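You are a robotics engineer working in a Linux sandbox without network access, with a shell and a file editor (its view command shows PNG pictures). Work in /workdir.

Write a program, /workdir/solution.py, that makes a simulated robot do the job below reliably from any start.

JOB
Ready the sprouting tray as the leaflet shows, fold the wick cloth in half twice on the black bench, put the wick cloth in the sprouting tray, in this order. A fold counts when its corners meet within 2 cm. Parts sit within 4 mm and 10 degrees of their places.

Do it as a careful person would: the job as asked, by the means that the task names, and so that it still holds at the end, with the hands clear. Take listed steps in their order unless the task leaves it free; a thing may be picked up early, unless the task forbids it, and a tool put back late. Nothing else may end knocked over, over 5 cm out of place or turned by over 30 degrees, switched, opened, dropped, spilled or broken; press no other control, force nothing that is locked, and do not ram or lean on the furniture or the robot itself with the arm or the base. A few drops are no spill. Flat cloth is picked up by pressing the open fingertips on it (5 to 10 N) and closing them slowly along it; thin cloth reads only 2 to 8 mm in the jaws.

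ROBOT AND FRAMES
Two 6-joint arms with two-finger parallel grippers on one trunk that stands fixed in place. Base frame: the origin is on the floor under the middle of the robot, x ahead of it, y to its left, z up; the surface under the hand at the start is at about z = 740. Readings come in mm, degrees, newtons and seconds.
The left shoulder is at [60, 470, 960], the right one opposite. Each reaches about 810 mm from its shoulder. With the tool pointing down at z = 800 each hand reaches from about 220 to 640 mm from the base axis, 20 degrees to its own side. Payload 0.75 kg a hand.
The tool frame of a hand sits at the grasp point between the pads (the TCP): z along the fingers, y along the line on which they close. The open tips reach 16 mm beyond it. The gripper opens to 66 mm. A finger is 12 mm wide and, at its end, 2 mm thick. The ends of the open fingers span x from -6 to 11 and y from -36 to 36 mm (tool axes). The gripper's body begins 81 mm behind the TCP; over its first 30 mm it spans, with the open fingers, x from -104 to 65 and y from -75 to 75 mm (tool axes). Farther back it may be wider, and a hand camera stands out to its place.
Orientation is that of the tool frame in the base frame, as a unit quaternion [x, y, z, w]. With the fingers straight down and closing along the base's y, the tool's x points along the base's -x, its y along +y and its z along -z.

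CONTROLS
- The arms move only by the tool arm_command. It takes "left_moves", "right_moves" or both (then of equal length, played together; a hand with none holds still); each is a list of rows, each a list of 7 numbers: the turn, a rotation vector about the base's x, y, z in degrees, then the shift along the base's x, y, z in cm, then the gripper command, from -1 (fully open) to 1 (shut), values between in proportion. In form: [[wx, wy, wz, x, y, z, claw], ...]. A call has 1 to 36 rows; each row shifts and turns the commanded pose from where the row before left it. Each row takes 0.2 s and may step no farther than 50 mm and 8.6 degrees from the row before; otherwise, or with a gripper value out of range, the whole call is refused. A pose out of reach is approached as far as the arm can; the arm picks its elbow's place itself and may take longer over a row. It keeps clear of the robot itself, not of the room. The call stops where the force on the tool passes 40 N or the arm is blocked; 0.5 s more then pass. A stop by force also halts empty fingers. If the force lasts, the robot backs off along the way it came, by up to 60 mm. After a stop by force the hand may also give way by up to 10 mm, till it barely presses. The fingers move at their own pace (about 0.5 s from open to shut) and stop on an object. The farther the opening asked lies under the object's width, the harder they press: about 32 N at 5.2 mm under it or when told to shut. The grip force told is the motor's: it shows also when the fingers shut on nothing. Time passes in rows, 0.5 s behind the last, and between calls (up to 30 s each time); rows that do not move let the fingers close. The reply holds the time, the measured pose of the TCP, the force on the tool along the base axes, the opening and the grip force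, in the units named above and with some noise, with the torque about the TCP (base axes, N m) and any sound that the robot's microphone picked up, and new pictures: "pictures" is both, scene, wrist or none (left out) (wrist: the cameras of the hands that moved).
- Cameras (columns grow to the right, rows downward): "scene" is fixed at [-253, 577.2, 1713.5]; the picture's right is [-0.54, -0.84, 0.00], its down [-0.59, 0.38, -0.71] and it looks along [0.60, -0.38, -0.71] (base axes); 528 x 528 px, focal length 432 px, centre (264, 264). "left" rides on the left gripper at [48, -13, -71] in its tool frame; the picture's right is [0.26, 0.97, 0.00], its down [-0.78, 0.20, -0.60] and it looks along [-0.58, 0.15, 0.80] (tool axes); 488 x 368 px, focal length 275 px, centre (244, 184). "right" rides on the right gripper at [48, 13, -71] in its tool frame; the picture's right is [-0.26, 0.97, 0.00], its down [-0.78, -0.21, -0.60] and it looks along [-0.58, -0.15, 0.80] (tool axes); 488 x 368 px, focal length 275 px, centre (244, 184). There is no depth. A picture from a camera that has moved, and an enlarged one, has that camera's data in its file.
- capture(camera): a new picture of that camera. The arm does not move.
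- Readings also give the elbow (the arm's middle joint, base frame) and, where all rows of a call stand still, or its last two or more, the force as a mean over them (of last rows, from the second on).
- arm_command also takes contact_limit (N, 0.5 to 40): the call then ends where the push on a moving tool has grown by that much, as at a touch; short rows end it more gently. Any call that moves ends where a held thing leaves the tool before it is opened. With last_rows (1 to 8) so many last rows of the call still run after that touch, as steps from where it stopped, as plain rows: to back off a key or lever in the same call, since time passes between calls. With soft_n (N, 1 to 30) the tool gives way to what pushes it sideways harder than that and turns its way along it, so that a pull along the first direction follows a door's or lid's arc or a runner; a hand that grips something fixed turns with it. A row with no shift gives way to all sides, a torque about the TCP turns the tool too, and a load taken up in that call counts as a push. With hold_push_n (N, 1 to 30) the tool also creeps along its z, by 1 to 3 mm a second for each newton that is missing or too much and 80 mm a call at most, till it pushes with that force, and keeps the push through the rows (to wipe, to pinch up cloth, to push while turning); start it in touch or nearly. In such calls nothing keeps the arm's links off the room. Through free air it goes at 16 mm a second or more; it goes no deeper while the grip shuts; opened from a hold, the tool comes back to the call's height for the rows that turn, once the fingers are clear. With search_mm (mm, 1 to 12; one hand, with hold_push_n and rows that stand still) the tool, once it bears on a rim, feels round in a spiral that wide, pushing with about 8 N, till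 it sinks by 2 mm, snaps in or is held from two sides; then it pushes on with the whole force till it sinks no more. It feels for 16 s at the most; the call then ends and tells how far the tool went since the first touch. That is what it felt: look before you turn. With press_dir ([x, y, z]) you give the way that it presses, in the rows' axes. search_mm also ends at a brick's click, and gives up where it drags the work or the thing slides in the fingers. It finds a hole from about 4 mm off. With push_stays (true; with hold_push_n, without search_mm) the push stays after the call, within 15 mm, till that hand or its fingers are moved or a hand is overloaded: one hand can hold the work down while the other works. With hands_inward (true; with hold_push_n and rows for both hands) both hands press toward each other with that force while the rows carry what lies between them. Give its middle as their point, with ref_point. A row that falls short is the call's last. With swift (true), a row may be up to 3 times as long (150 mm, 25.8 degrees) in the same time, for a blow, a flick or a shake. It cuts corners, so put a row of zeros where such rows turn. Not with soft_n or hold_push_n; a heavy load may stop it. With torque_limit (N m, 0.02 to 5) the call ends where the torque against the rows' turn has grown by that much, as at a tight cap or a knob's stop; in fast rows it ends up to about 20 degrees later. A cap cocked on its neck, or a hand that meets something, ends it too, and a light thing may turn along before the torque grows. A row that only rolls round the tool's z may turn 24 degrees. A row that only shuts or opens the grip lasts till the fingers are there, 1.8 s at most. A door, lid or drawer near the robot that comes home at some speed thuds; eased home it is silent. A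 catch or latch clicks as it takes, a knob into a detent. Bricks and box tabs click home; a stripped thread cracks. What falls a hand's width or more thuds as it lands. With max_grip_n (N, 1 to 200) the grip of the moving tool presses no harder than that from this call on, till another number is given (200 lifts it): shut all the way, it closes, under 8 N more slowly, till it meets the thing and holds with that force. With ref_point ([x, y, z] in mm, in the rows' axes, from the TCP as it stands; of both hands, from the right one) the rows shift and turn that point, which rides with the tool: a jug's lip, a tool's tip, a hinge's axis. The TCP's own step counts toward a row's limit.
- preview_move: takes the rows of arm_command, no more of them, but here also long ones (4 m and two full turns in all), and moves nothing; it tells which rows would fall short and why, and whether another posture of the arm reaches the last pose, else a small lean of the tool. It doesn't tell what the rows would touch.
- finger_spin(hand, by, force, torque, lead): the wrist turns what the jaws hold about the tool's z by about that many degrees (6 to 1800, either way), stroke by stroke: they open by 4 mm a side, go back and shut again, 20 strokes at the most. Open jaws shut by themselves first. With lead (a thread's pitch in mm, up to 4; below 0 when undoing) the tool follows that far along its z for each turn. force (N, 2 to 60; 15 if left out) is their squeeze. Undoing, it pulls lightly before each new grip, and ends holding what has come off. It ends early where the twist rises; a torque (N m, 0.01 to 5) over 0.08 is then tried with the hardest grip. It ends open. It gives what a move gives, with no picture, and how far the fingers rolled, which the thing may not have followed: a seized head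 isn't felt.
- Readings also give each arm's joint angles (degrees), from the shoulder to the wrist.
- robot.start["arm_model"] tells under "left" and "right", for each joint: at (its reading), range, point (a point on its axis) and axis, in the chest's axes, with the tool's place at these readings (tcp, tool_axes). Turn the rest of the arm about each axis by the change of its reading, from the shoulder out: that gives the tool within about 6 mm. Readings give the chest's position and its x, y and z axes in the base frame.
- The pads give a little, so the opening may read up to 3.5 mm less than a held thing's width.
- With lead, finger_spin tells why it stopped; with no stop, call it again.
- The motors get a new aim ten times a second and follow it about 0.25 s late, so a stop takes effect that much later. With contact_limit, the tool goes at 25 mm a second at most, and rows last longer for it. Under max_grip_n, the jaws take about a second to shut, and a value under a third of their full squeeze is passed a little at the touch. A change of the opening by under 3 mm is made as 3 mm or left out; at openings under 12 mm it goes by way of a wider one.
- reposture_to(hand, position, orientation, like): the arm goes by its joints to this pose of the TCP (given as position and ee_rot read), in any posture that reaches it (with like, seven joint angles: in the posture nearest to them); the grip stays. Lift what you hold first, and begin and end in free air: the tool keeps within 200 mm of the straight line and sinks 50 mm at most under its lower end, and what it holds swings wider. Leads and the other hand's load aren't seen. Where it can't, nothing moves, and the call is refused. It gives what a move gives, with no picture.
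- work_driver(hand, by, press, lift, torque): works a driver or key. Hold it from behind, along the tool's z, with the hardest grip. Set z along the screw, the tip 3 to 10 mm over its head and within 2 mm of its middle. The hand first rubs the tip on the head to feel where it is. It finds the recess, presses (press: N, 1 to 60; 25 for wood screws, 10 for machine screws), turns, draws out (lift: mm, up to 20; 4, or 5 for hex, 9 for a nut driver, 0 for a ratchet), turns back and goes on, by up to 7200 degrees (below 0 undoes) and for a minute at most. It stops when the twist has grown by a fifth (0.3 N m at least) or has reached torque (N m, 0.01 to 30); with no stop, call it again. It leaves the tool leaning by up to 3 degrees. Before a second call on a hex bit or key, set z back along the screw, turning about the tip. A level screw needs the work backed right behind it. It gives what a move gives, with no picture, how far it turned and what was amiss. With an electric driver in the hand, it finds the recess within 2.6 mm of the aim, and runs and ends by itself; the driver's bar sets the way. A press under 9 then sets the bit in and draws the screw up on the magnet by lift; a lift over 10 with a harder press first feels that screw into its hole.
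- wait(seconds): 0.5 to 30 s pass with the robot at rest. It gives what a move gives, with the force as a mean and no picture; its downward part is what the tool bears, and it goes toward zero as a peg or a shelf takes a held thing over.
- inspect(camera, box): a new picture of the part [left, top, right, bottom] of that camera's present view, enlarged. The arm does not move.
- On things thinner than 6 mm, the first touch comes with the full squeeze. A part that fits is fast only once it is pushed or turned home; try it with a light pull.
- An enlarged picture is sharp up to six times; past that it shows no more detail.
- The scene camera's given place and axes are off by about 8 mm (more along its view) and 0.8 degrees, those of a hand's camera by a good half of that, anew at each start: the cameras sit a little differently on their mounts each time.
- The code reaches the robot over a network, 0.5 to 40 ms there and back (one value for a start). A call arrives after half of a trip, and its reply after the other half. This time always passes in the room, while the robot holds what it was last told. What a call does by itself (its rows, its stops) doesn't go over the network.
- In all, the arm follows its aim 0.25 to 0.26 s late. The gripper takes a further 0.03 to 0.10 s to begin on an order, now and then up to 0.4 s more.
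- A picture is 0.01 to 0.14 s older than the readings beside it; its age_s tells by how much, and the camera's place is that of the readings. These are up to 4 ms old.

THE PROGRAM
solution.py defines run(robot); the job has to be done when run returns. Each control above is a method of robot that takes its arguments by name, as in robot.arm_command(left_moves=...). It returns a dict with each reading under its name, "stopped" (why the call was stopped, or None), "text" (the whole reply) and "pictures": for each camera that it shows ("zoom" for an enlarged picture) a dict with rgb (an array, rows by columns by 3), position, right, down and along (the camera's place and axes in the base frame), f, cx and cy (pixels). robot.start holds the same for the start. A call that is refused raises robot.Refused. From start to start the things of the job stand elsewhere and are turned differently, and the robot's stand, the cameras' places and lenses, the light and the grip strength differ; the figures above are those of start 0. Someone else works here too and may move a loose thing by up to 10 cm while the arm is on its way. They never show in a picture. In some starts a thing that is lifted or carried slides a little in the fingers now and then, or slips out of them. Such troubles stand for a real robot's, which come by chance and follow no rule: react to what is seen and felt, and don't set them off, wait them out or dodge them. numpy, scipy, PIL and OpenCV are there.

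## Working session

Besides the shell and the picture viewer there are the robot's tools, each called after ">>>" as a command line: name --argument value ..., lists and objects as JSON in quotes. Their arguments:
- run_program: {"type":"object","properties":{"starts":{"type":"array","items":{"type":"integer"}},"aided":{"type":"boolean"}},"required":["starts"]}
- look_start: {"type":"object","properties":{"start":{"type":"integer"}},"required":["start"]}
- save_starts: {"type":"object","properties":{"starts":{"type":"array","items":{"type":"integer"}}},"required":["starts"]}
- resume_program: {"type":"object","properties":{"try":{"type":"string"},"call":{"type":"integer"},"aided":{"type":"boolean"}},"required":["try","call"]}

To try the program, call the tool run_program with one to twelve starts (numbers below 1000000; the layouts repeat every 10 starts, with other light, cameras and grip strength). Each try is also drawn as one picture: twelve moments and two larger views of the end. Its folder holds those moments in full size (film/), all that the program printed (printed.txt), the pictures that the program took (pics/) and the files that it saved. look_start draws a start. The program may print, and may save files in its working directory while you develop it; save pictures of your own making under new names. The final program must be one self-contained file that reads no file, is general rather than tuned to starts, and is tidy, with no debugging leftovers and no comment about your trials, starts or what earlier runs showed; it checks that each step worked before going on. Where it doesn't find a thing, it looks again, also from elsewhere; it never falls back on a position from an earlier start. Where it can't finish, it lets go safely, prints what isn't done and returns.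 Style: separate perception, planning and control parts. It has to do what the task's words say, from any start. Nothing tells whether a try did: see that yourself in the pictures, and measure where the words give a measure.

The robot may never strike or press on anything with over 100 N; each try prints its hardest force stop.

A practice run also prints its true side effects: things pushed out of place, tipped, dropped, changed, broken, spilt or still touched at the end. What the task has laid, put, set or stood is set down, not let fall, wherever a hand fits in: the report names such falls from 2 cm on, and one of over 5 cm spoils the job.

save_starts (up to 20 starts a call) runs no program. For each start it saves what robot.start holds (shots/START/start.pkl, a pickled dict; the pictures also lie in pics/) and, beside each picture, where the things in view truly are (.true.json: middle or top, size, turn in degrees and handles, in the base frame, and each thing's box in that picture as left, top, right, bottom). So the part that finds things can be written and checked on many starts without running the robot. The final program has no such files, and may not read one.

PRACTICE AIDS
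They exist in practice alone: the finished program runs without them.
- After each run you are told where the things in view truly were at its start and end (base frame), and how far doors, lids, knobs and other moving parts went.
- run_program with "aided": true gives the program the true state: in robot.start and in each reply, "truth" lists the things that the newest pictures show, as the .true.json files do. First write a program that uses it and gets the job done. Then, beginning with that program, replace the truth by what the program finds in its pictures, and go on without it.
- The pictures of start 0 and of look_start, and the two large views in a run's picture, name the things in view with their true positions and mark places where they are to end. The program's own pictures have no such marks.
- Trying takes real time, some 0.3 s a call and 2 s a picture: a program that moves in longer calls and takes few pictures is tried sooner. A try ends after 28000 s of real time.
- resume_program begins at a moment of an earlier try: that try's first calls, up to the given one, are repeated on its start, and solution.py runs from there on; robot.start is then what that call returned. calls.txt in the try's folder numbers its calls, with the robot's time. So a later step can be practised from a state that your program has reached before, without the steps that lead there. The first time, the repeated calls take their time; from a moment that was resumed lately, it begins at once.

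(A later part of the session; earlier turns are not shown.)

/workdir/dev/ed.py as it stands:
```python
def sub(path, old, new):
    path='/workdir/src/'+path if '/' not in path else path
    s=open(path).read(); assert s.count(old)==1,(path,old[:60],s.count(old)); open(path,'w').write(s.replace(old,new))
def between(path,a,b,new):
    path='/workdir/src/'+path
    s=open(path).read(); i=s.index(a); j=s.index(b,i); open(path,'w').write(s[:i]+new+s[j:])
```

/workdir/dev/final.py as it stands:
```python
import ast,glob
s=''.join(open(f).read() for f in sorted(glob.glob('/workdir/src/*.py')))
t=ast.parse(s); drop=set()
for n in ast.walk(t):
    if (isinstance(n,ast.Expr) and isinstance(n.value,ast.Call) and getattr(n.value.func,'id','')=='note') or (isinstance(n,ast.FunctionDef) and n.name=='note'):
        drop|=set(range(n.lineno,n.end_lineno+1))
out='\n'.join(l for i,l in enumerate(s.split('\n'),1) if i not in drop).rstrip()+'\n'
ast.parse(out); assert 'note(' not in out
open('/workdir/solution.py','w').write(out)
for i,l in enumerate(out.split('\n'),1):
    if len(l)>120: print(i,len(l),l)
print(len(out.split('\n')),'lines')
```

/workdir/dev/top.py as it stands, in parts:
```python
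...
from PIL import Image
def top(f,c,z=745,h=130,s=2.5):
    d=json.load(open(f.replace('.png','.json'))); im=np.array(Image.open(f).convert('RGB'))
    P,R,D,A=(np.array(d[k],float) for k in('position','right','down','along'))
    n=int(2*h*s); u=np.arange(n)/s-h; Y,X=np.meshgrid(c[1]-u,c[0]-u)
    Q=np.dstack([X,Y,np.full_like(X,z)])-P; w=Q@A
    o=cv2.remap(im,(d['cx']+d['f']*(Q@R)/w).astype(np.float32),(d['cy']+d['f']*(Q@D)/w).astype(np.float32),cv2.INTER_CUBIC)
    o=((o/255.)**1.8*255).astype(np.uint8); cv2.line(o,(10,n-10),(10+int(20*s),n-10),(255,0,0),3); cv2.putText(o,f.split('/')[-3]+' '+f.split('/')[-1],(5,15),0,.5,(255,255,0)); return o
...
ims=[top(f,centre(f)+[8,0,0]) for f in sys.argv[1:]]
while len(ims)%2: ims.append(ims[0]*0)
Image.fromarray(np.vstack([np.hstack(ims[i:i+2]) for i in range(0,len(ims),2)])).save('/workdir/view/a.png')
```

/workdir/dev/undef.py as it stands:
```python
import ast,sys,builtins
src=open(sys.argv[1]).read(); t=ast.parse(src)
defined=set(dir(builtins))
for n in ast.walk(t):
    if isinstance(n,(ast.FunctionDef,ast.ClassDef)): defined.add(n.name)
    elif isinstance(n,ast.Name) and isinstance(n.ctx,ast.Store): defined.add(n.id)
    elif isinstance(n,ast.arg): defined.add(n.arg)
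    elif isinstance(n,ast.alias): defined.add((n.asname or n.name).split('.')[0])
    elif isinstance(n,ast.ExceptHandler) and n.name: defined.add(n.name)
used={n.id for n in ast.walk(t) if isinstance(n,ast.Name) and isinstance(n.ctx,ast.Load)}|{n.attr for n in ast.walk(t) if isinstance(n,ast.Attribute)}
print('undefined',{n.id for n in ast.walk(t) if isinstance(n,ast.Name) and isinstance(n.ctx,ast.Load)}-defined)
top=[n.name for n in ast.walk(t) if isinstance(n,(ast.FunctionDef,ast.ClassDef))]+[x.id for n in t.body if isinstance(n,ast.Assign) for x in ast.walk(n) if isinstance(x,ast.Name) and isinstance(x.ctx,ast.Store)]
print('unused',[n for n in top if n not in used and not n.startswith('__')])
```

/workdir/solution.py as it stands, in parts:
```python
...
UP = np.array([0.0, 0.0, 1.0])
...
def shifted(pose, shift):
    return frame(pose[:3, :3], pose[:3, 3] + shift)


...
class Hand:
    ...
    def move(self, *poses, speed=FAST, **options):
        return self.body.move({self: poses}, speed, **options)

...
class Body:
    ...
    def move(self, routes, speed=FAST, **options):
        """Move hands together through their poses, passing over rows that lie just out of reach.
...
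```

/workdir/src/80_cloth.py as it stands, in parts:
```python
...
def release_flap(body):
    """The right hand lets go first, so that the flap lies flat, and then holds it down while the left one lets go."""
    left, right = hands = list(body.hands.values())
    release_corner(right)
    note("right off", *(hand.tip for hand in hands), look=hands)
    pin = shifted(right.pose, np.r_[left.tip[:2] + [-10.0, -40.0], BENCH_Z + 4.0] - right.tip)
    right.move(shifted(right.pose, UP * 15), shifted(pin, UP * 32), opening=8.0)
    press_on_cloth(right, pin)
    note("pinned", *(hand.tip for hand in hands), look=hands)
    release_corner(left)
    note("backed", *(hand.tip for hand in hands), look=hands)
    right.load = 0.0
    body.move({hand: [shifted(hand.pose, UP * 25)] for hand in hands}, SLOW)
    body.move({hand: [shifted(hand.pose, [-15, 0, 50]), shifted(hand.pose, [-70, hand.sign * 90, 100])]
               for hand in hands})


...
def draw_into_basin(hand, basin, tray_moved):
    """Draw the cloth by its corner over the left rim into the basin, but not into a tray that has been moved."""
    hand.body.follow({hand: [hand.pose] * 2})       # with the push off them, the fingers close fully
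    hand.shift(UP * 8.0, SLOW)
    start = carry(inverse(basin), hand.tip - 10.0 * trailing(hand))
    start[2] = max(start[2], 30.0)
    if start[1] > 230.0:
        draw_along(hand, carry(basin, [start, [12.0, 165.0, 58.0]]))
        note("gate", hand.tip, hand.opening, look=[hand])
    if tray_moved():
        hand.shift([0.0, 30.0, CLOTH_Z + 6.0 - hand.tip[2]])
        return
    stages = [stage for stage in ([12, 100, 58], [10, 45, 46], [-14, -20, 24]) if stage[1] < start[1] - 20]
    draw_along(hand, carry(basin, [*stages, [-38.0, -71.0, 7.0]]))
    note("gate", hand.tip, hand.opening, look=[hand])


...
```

View /workdir/view/a.png

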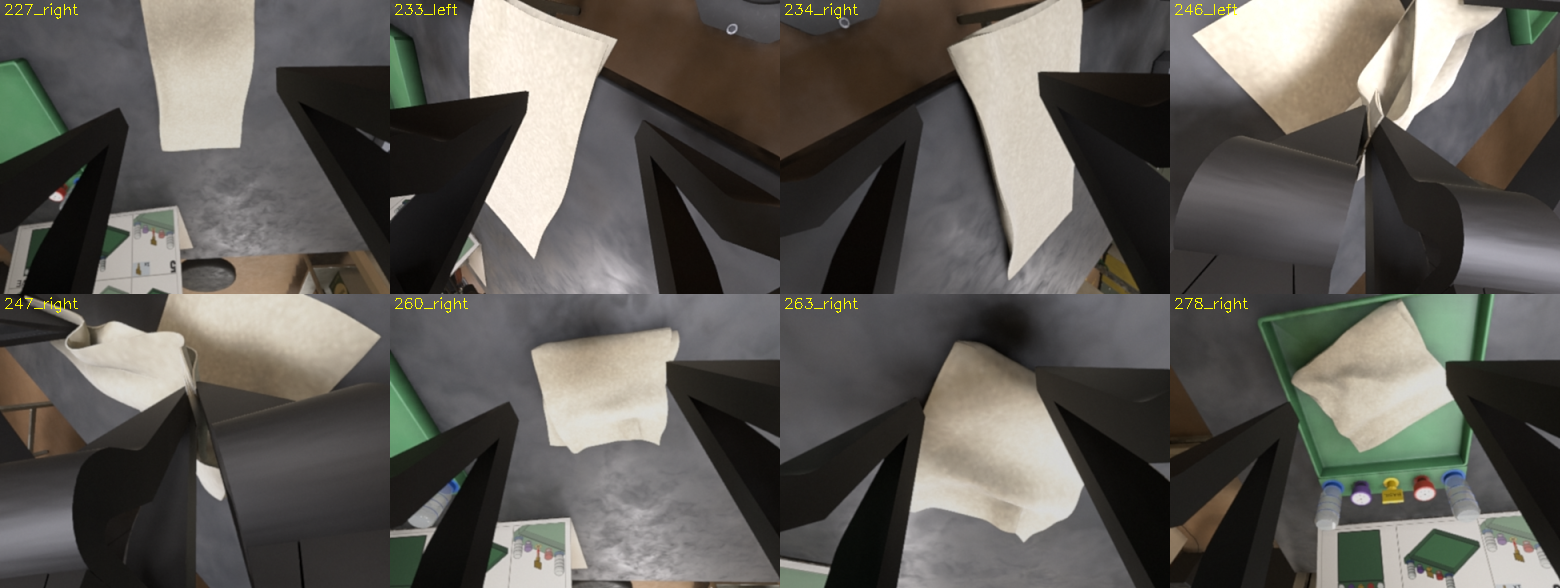

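```bash
cd /workdir && python3 dev/top.py runs/137_start33/pics/{260,278}_right.png runs/132_start32/pics/{154,176}_right.png
```

```text
(no output)
```

View /workdir/view/a.png

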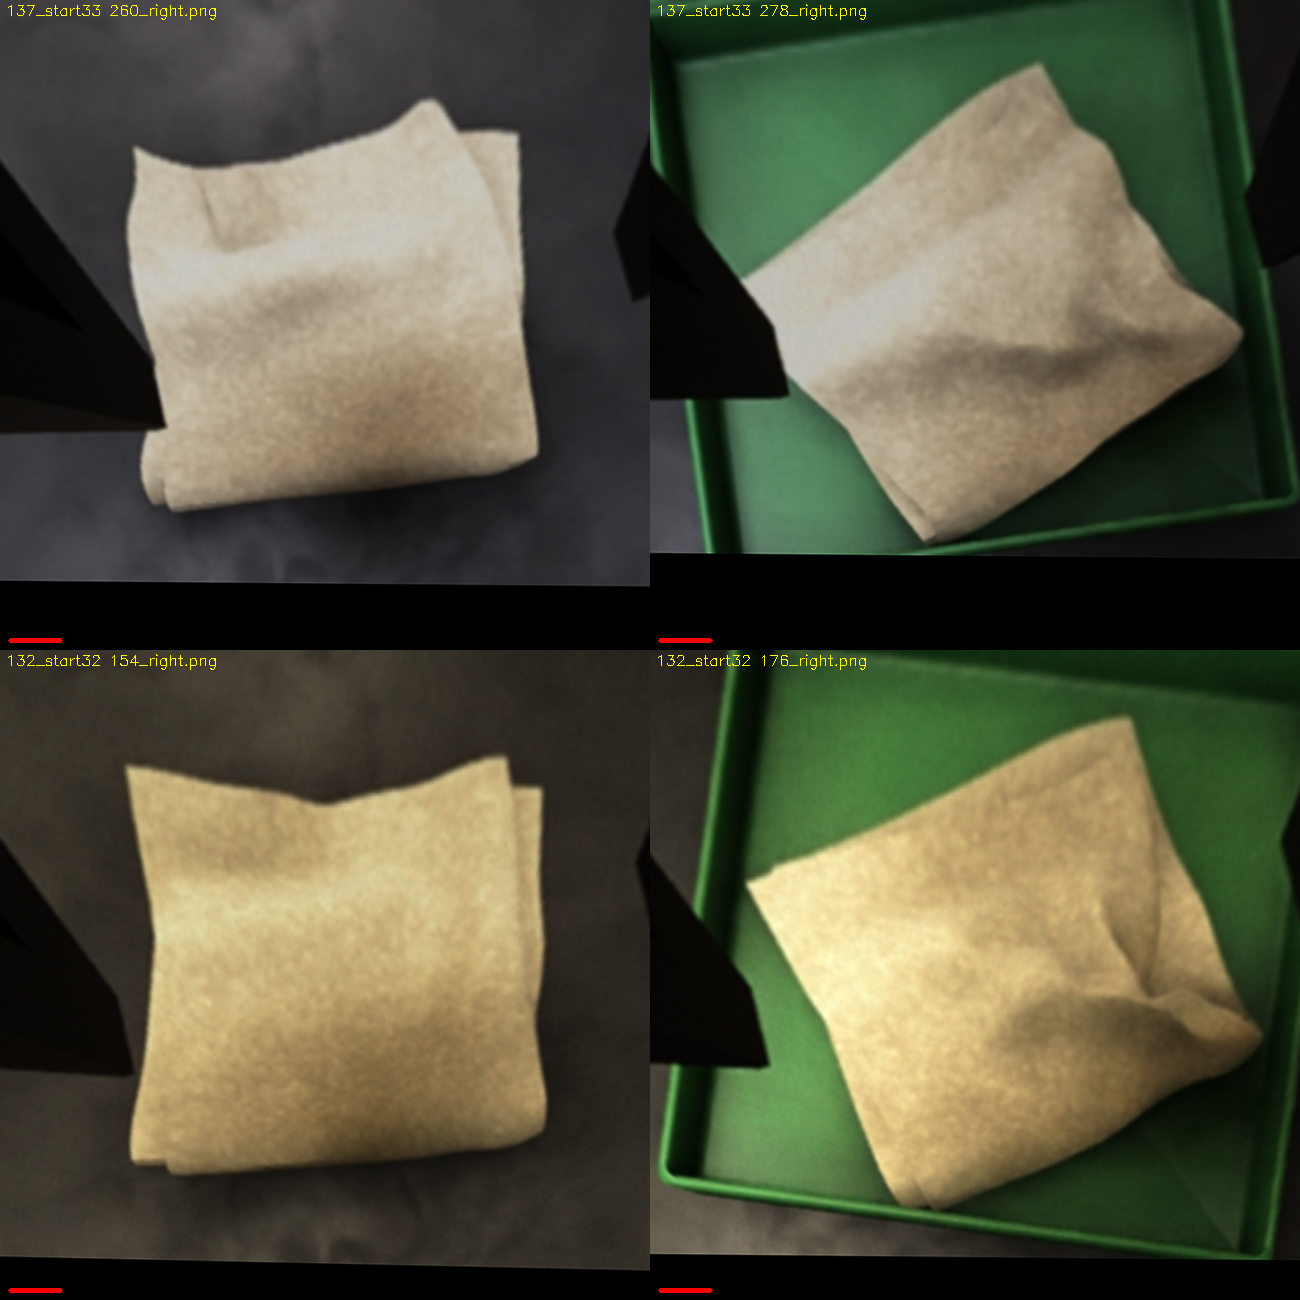

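```bash
cd /workdir/dev && python3 - <<'E'
from ed import *
F='80_cloth.py'
sub(F,'right.move(shifted(right.pose, UP * 15), shifted(pin, UP * 32), opening=8.0)','right.move(shifted(right.pose, [0.0, -8.0, 34.0]), shifted(pin, UP * 48), opening=8.0)')
sub(F,'[10, 45, 46], [-14, -20, 24]','[12, 45, 46], [-7, -20, 24]')
sub(F,'[-38.0, -71.0, 7.0]','[-30.0, -72.0, 7.0]')
E
cd .. && python3 dev/final.py && python3 dev/undef.py solution.py && cp solution.py dev/final_v4.py && awk 'length>120' solution.py | wc -l
```

```text
2187 lines
undefined set()
unused ['run']
0
```

>>> run_program --starts '[34]'

```text
start 34: the program ran to its end; ended at 408 s after 264 calls; force stops 0; side effects: none; picture: runs/138_start34/film.png
truly, at the start (base frame, mm): sprouting tray middle [512.0, -419.0, 753.0], turned -91.0 degrees; drip feeder middle [620.0, 221.0, 789.0], turned -95.0 degrees; dial thermometer middle [429.0, 238.0, 769.0], turned -95.0 degrees; name stake middle [524.0, 230.0, 774.0], turned -95.0 degrees; moisture meter middle [477.0, 234.0, 769.0], turned -95.0 degrees; drip feeder middle [572.0, 225.0, 789.0], turned -95.0 degrees; wick cloth middle [486.0, -56.0, 740.0], its own corners [[325.0, 97.0, 741.0], [333.0, -206.0, 741.0], [637.0, -203.0, 741.0], [629.0, 99.0, 741.0]], 100% lying open; black bench top [615.0, -95.0, 740.0], turned -90.0 degrees; sprouting tray top [491.0, -419.0, 744.0], turned -91.0 degrees
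truly, at the end (base frame, mm): sprouting tray middle [512.0, -419.0, 753.0], turned -91.0 degrees; drip feeder middle [624.0, -329.0, 789.0], turned -93.0 degrees; dial thermometer middle [623.0, -374.0, 769.0], turned -91.0 degrees; name stake middle [622.0, -421.0, 774.0], turned -91.0 degrees; moisture meter middle [621.0, -467.0, 769.0], turned -94.0 degrees; drip feeder middle [621.0, -513.0, 789.0], turned -105.0 degrees; wick cloth middle [481.0, -428.0, 748.0], its own corners [[505.0, -328.0, 745.0], [512.0, -335.0, 745.0], [514.0, -336.0, 745.0], [516.0, -337.0, 746.0]], 27% lying open; black bench top [615.0, -95.0, 740.0], turned -90.0 degrees; sprouting tray top [491.0, -418.0, 744.0], turned -91.0 degrees; socket block middle [523.0, 231.0, 753.0], turned -95.0 degrees
```

```bash
cd /workdir; cat > dev/last.sh <<'E'
#!/bin/bash
# top views of the folded cloth on the bench and in the tray
f=""; for n in "$@"; do d=$(ls -d /workdir/runs/*_start$n | tail -1); cat $d/printed.txt; r=($(ls $d/pics/*_right.png | tail -3)); f="$f ${r[0]} ${r[2]}"; done
python3 /workdir/dev/top.py $f
E
dev/last.sh 34
```

```text
(no output)
```

View /workdir/view/a.png

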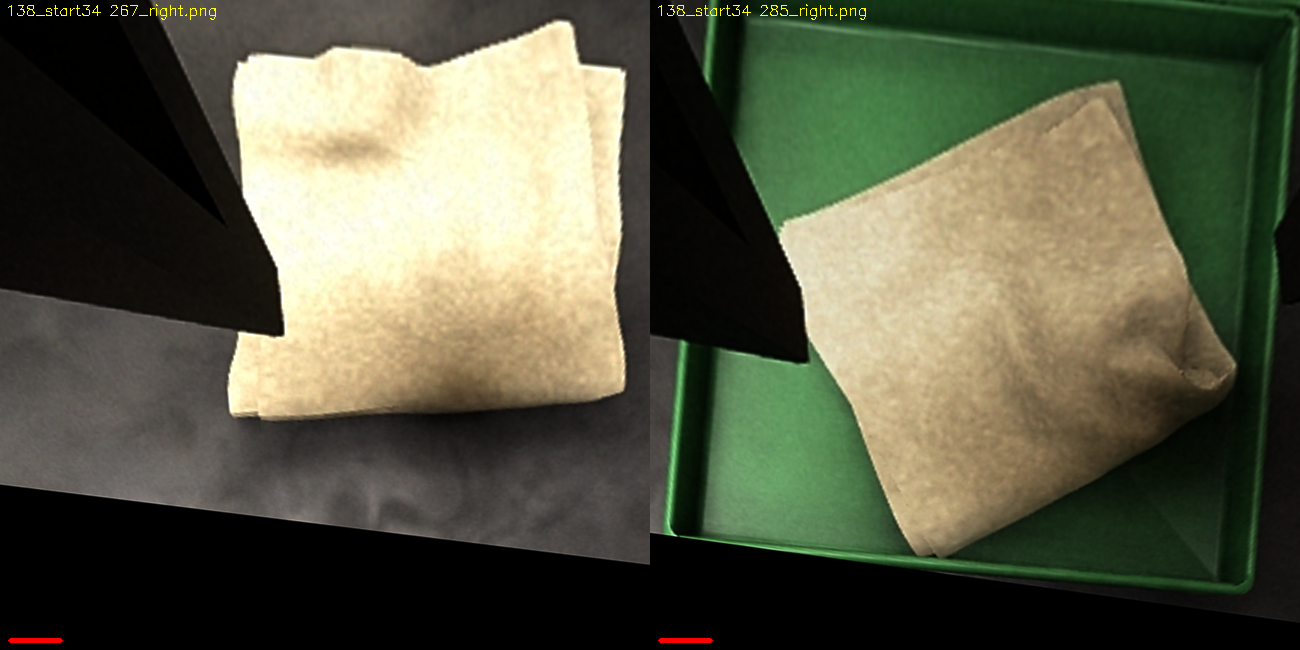

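>>> run_program --starts '[35,37]'

```text
start 35: the program ran to its end; ended at 401 s after 245 calls; force stops 0; side effects: none; picture: runs/139_start35/film.png
truly, at the start (base frame, mm): sprouting tray middle [539.0, -443.0, 753.0], turned -70.0 degrees; drip feeder middle [694.0, 289.0, 789.0], turned -73.0 degrees; dial thermometer middle [510.0, 231.0, 769.0], turned -73.0 degrees; name stake middle [602.0, 260.0, 774.0], turned -73.0 degrees; moisture meter middle [556.0, 245.0, 769.0], turned -73.0 degrees; drip feeder middle [648.0, 274.0, 789.0], turned -73.0 degrees; wick cloth middle [486.0, -56.0, 740.0], its own corners [[325.0, 97.0, 741.0], [333.0, -206.0, 741.0], [637.0, -203.0, 741.0], [629.0, 99.0, 741.0]], 100% lying open; black bench top [615.0, -95.0, 740.0], turned -90.0 degrees; sprouting tray top [519.0, -451.0, 744.0], turned -70.0 degrees
truly, at the end (base frame, mm): sprouting tray middle [538.0, -443.0, 753.0], turned -70.0 degrees; drip feeder middle [610.0, -319.0, 789.0], turned -74.0 degrees; dial thermometer middle [626.0, -362.0, 769.0], turned -70.0 degrees; name stake middle [641.0, -406.0, 774.0], turned -70.0 degrees; moisture meter middle [657.0, -449.0, 769.0], turned -74.0 degrees; drip feeder middle [672.0, -492.0, 789.0], turned -71.0 degrees; wick cloth middle [509.0, -459.0, 748.0], its own corners [[507.0, -358.0, 749.0], [503.0, -358.0, 745.0], [508.0, -360.0, 745.0], [496.0, -369.0, 747.0]], 27% lying open; black bench top [615.0, -95.0, 740.0], turned -90.0 degrees; sprouting tray top [518.0, -450.0, 744.0], turned -70.0 degrees; socket block middle [600.0, 260.0, 753.0], turned -72.0 degrees

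start 37: the program ran to its end; ended at 386 s after 248 calls; force stops 0; side effects: none; picture: runs/139_start37/film.png
truly, at the start (base frame, mm): sprouting tray middle [566.0, -389.0, 753.0], turned -85.0 degrees; drip feeder middle [697.0, 267.0, 789.0], turned -87.0 degrees; dial thermometer middle [506.0, 256.0, 769.0], turned -87.0 degrees; name stake middle [602.0, 262.0, 774.0], turned -87.0 degrees; moisture meter middle [554.0, 259.0, 769.0], turned -87.0 degrees; drip feeder middle [650.0, 264.0, 789.0], turned -87.0 degrees; wick cloth middle [486.0, -56.0, 740.0], its own corners [[325.0, 97.0, 741.0], [333.0, -206.0, 741.0], [637.0, -203.0, 741.0], [629.0, 99.0, 741.0]], 100% lying open; black bench top [615.0, -95.0, 740.0], turned -90.0 degrees; sprouting tray top [544.0, -391.0, 744.0], turned -85.0 degrees; socket block middle [602.0, 262.0, 753.0], turned -87.0 degrees
truly, at the end (base frame, mm): sprouting tray middle [562.0, -389.0, 753.0], turned -85.0 degrees; drip feeder middle [663.0, -287.0, 789.0], turned -84.0 degrees; dial thermometer middle [667.0, -333.0, 769.0], turned -84.0 degrees; name stake middle [671.0, -379.0, 774.0], turned -84.0 degrees; moisture meter middle [676.0, -424.0, 769.0], turned -85.0 degrees; drip feeder middle [679.0, -470.0, 789.0], turned -85.0 degrees; wick cloth middle [534.0, -390.0, 748.0], its own corners [[558.0, -294.0, 748.0], [559.0, -290.0, 745.0], [563.0, -288.0, 746.0], [560.0, -297.0, 747.0]], 28% lying open; black bench top [615.0, -95.0, 740.0], turned -90.0 degrees; sprouting tray top [540.0, -390.0, 744.0], turned -85.0 degrees; socket block middle [602.0, 263.0, 753.0], turned -86.0 degrees
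```

```bash
cd /workdir; dev/last.sh 35 37
```

```text
(no output)
```

View /workdir/view/a.png

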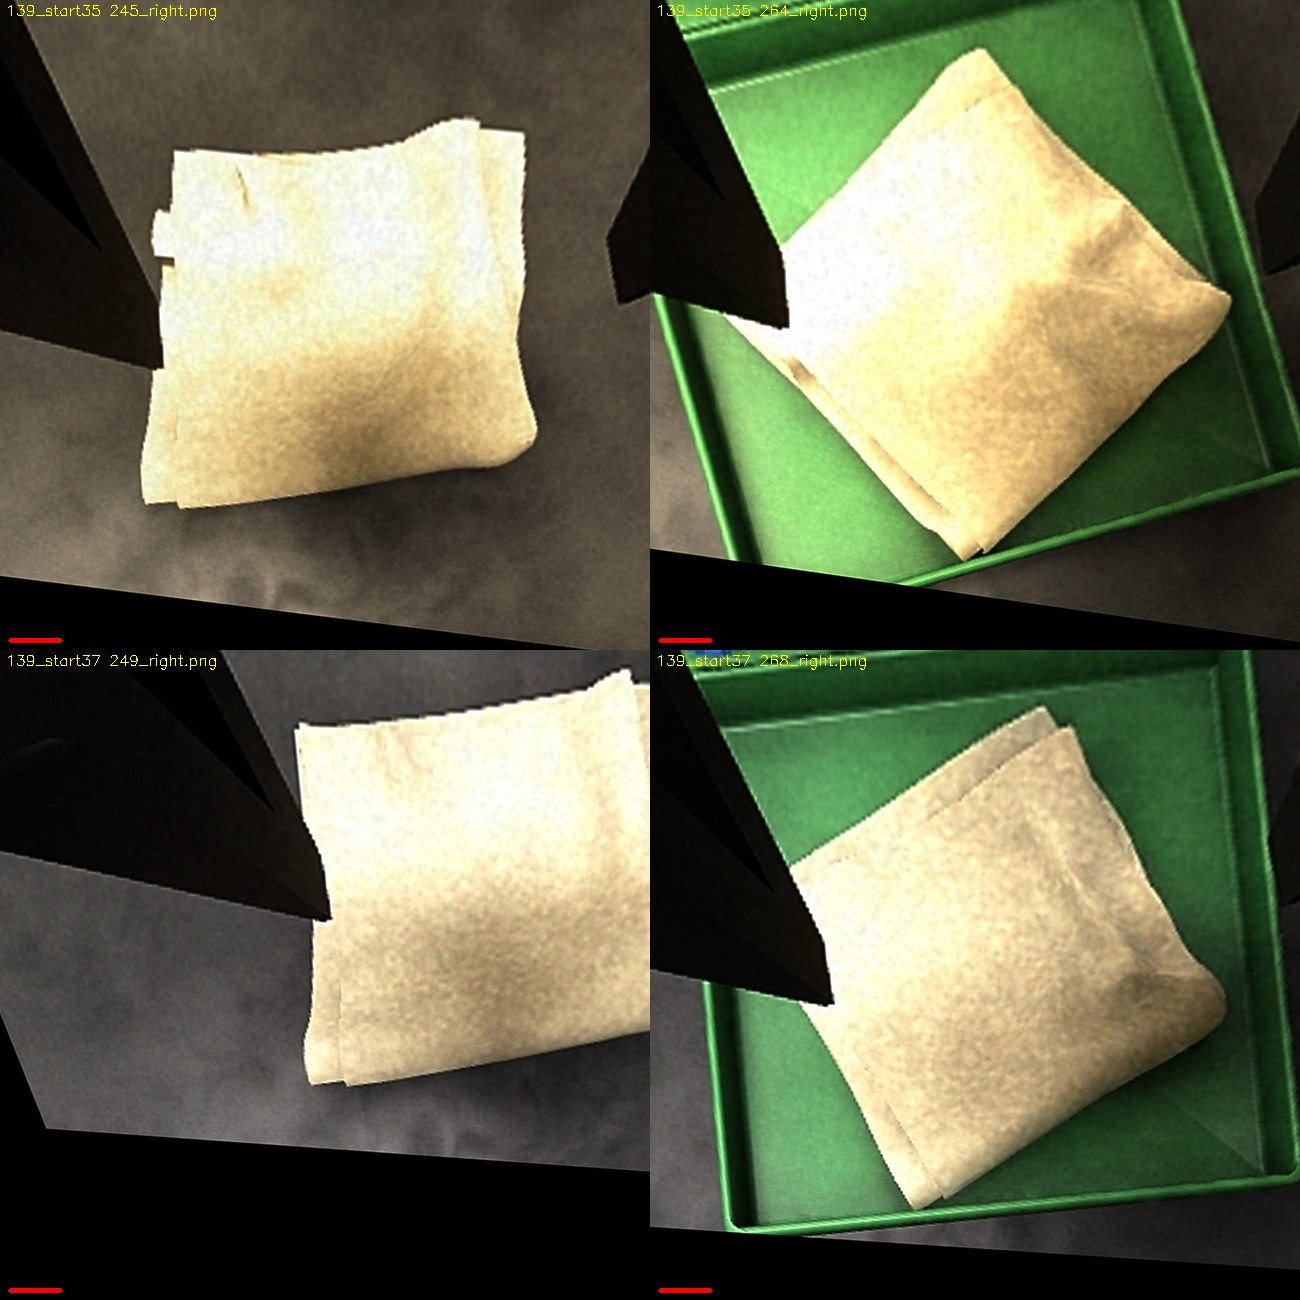

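>>> run_program --starts '[36,38,40,41]'

```text
start 36: the program ran to its end; ended at 425 s after 255 calls; force stops 0; side effects: none; picture: runs/140_start36/film.png
truly, at the start (base frame, mm): sprouting tray middle [531.0, -383.0, 753.0], turned -79.0 degrees; drip feeder middle [660.0, 251.0, 789.0], turned -82.0 degrees; dial thermometer middle [470.0, 225.0, 769.0], turned -82.0 degrees; name stake middle [565.0, 238.0, 774.0], turned -82.0 degrees; moisture meter middle [518.0, 232.0, 769.0], turned -82.0 degrees; drip feeder middle [613.0, 244.0, 789.0], turned -82.0 degrees; wick cloth middle [486.0, -6.0, 740.0], its own corners [[325.0, 147.0, 741.0], [333.0, -156.0, 741.0], [637.0, -153.0, 741.0], [629.0, 149.0, 741.0]], 100% lying open; black bench top [615.0, -45.0, 740.0], turned -90.0 degrees; sprouting tray top [510.0, -387.0, 744.0], turned -79.0 degrees; leaflet middle [829.0, -192.0, 873.0], turned -96.0 degrees
truly, at the end (base frame, mm): sprouting tray middle [530.0, -385.0, 753.0], turned -78.0 degrees; drip feeder middle [619.0, -272.0, 789.0], turned -79.0 degrees; dial thermometer middle [628.0, -317.0, 769.0], turned -80.0 degrees; name stake middle [638.0, -362.0, 774.0], turned -77.0 degrees; moisture meter middle [647.0, -407.0, 769.0], turned -79.0 degrees; drip feeder middle [657.0, -452.0, 789.0], turned -80.0 degrees; wick cloth middle [503.0, -395.0, 748.0], its own corners [[497.0, -293.0, 748.0], [507.0, -296.0, 745.0], [511.0, -293.0, 745.0], [508.0, -298.0, 747.0]], 28% lying open; sprouting tray top [509.0, -389.0, 744.0], turned -78.0 degrees; socket block middle [563.0, 238.0, 753.0], turned -82.0 degrees

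start 38: the program ran to its end; ended at 434 s after 263 calls; force stops 0; side effects: none; picture: runs/140_start38/film.png
truly, at the start (base frame, mm): sprouting tray middle [460.0, -405.0, 753.0], turned -78.0 degrees; drip feeder middle [722.0, 267.0, 789.0], turned -78.0 degrees; dial thermometer middle [534.0, 227.0, 769.0], turned -78.0 degrees; name stake middle [628.0, 247.0, 774.0], turned -78.0 degrees; moisture meter middle [581.0, 237.0, 769.0], turned -78.0 degrees; drip feeder middle [675.0, 257.0, 789.0], turned -78.0 degrees; wick cloth middle [486.0, -56.0, 740.0], its own corners [[325.0, 97.0, 741.0], [333.0, -206.0, 741.0], [637.0, -203.0, 741.0], [629.0, 99.0, 741.0]], 100% lying open; black bench top [615.0, -95.0, 740.0], turned -90.0 degrees; sprouting tray top [439.0, -410.0, 744.0], turned -78.0 degrees; leaflet middle [765.0, -194.0, 873.0], turned -92.0 degrees
truly, at the end (base frame, mm): sprouting tray middle [461.0, -405.0, 753.0], turned -78.0 degrees; drip feeder middle [550.0, -292.0, 789.0], turned -78.0 degrees; dial thermometer middle [559.0, -337.0, 769.0], turned -78.0 degrees; name stake middle [569.0, -382.0, 774.0], turned -77.0 degrees; moisture meter middle [579.0, -427.0, 769.0], turned -79.0 degrees; drip feeder middle [588.0, -472.0, 789.0], turned -79.0 degrees; wick cloth middle [435.0, -412.0, 748.0], its own corners [[431.0, -311.0, 745.0], [440.0, -308.0, 745.0], [444.0, -311.0, 745.0], [442.0, -319.0, 747.0]], 27% lying open; black bench top [615.0, -95.0, 740.0], turned -90.0 degrees; sprouting tray top [440.0, -409.0, 744.0], turned -78.0 degrees; socket block middle [627.0, 246.0, 753.0], turned -77.0 degrees

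start 40: the program ran to its end; ended at 396 s after 258 calls; force stops 0; side effects: none; picture: runs/140_start40/film.png
truly, at the start (base frame, mm): sprouting tray middle [499.0, -375.0, 753.0], turned -83.0 degrees; drip feeder middle [655.0, 222.0, 789.0], turned -88.0 degrees; dial thermometer middle [463.0, 215.0, 769.0], turned -88.0 degrees; name stake middle [559.0, 219.0, 774.0], turned -88.0 degrees; moisture meter middle [511.0, 217.0, 769.0], turned -88.0 degrees; drip feeder middle [607.0, 220.0, 789.0], turned -88.0 degrees; wick cloth middle [486.0, -56.0, 740.0], its own corners [[325.0, 97.0, 741.0], [333.0, -206.0, 741.0], [637.0, -203.0, 741.0], [629.0, 99.0, 741.0]], 100% lying open; black bench top [615.0, -95.0, 740.0], turned -90.0 degrees; sprouting tray top [477.0, -378.0, 744.0], turned -83.0 degrees; leaflet middle [811.0, -233.0, 873.0], turned -82.0 degrees
truly, at the end (base frame, mm): sprouting tray middle [499.0, -373.0, 753.0], turned -84.0 degrees; drip feeder middle [599.0, -270.0, 789.0], turned -84.0 degrees; dial thermometer middle [604.0, -316.0, 769.0], turned -84.0 degrees; name stake middle [609.0, -362.0, 774.0], turned -83.0 degrees; moisture meter middle [614.0, -407.0, 769.0], turned -86.0 degrees; drip feeder middle [619.0, -453.0, 789.0], turned -85.0 degrees; wick cloth middle [468.0, -373.0, 748.0], its own corners [[471.0, -278.0, 750.0], [480.0, -269.0, 758.0], [482.0, -270.0, 757.0], [475.0, -284.0, 749.0]], 28% lying open; black bench top [615.0, -95.0, 740.0], turned -90.0 degrees; sprouting tray top [478.0, -376.0, 744.0], turned -84.0 degrees; socket block middle [557.0, 219.0, 753.0], turned -88.0 degrees

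start 41: the program ran to its end; ended at 409 s after 253 calls; force stops 0; side effects: none; picture: runs/140_start41/film.png
truly, at the start (base frame, mm): sprouting tray middle [538.0, -418.0, 753.0], turned -73.0 degrees; drip feeder middle [732.0, 249.0, 789.0], turned -91.0 degrees; dial thermometer middle [540.0, 253.0, 769.0], turned -91.0 degrees; name stake middle [636.0, 251.0, 774.0], turned -91.0 degrees; moisture meter middle [588.0, 252.0, 769.0], turned -91.0 degrees; drip feeder middle [684.0, 250.0, 789.0], turned -91.0 degrees; wick cloth middle [486.0, -56.0, 740.0], its own corners [[325.0, 97.0, 741.0], [333.0, -206.0, 741.0], [637.0, -203.0, 741.0], [629.0, 99.0, 741.0]], 100% lying open; black bench top [615.0, -95.0, 740.0], turned -90.0 degrees; sprouting tray top [517.0, -424.0, 744.0], turned -73.0 degrees
truly, at the end (base frame, mm): sprouting tray middle [541.0, -418.0, 753.0], turned -72.0 degrees; drip feeder middle [617.0, -296.0, 789.0], turned -72.0 degrees; dial thermometer middle [631.0, -340.0, 769.0], turned -71.0 degrees; name stake middle [646.0, -383.0, 774.0], turned -72.0 degrees; moisture meter middle [660.0, -427.0, 769.0], turned -74.0 degrees; drip feeder middle [675.0, -471.0, 789.0], turned -73.0 degrees; wick cloth middle [515.0, -428.0, 748.0], its own corners [[518.0, -325.0, 746.0], [522.0, -324.0, 746.0], [529.0, -329.0, 746.0], [524.0, -333.0, 747.0]], 27% lying open; black bench top [615.0, -95.0, 740.0], turned -90.0 degrees; sprouting tray top [521.0, -425.0, 744.0], turned -72.0 degrees; socket block middle [635.0, 252.0, 753.0], turned -91.0 degrees
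```

```bash
cd /workdir; sed -i 's/h=130,s=2.5/h=150,s=1.5/' dev/top.py; sed -i 's/while len(ims)%2/while len(ims)%4/; s/ims\[i:i+2\]) for i in range(0,len(ims),2)/ims[i:i+4]) for i in range(0,len(ims),4)/' dev/top.py; dev/last.sh 36 38 40 41
```

```text
(no output)
```

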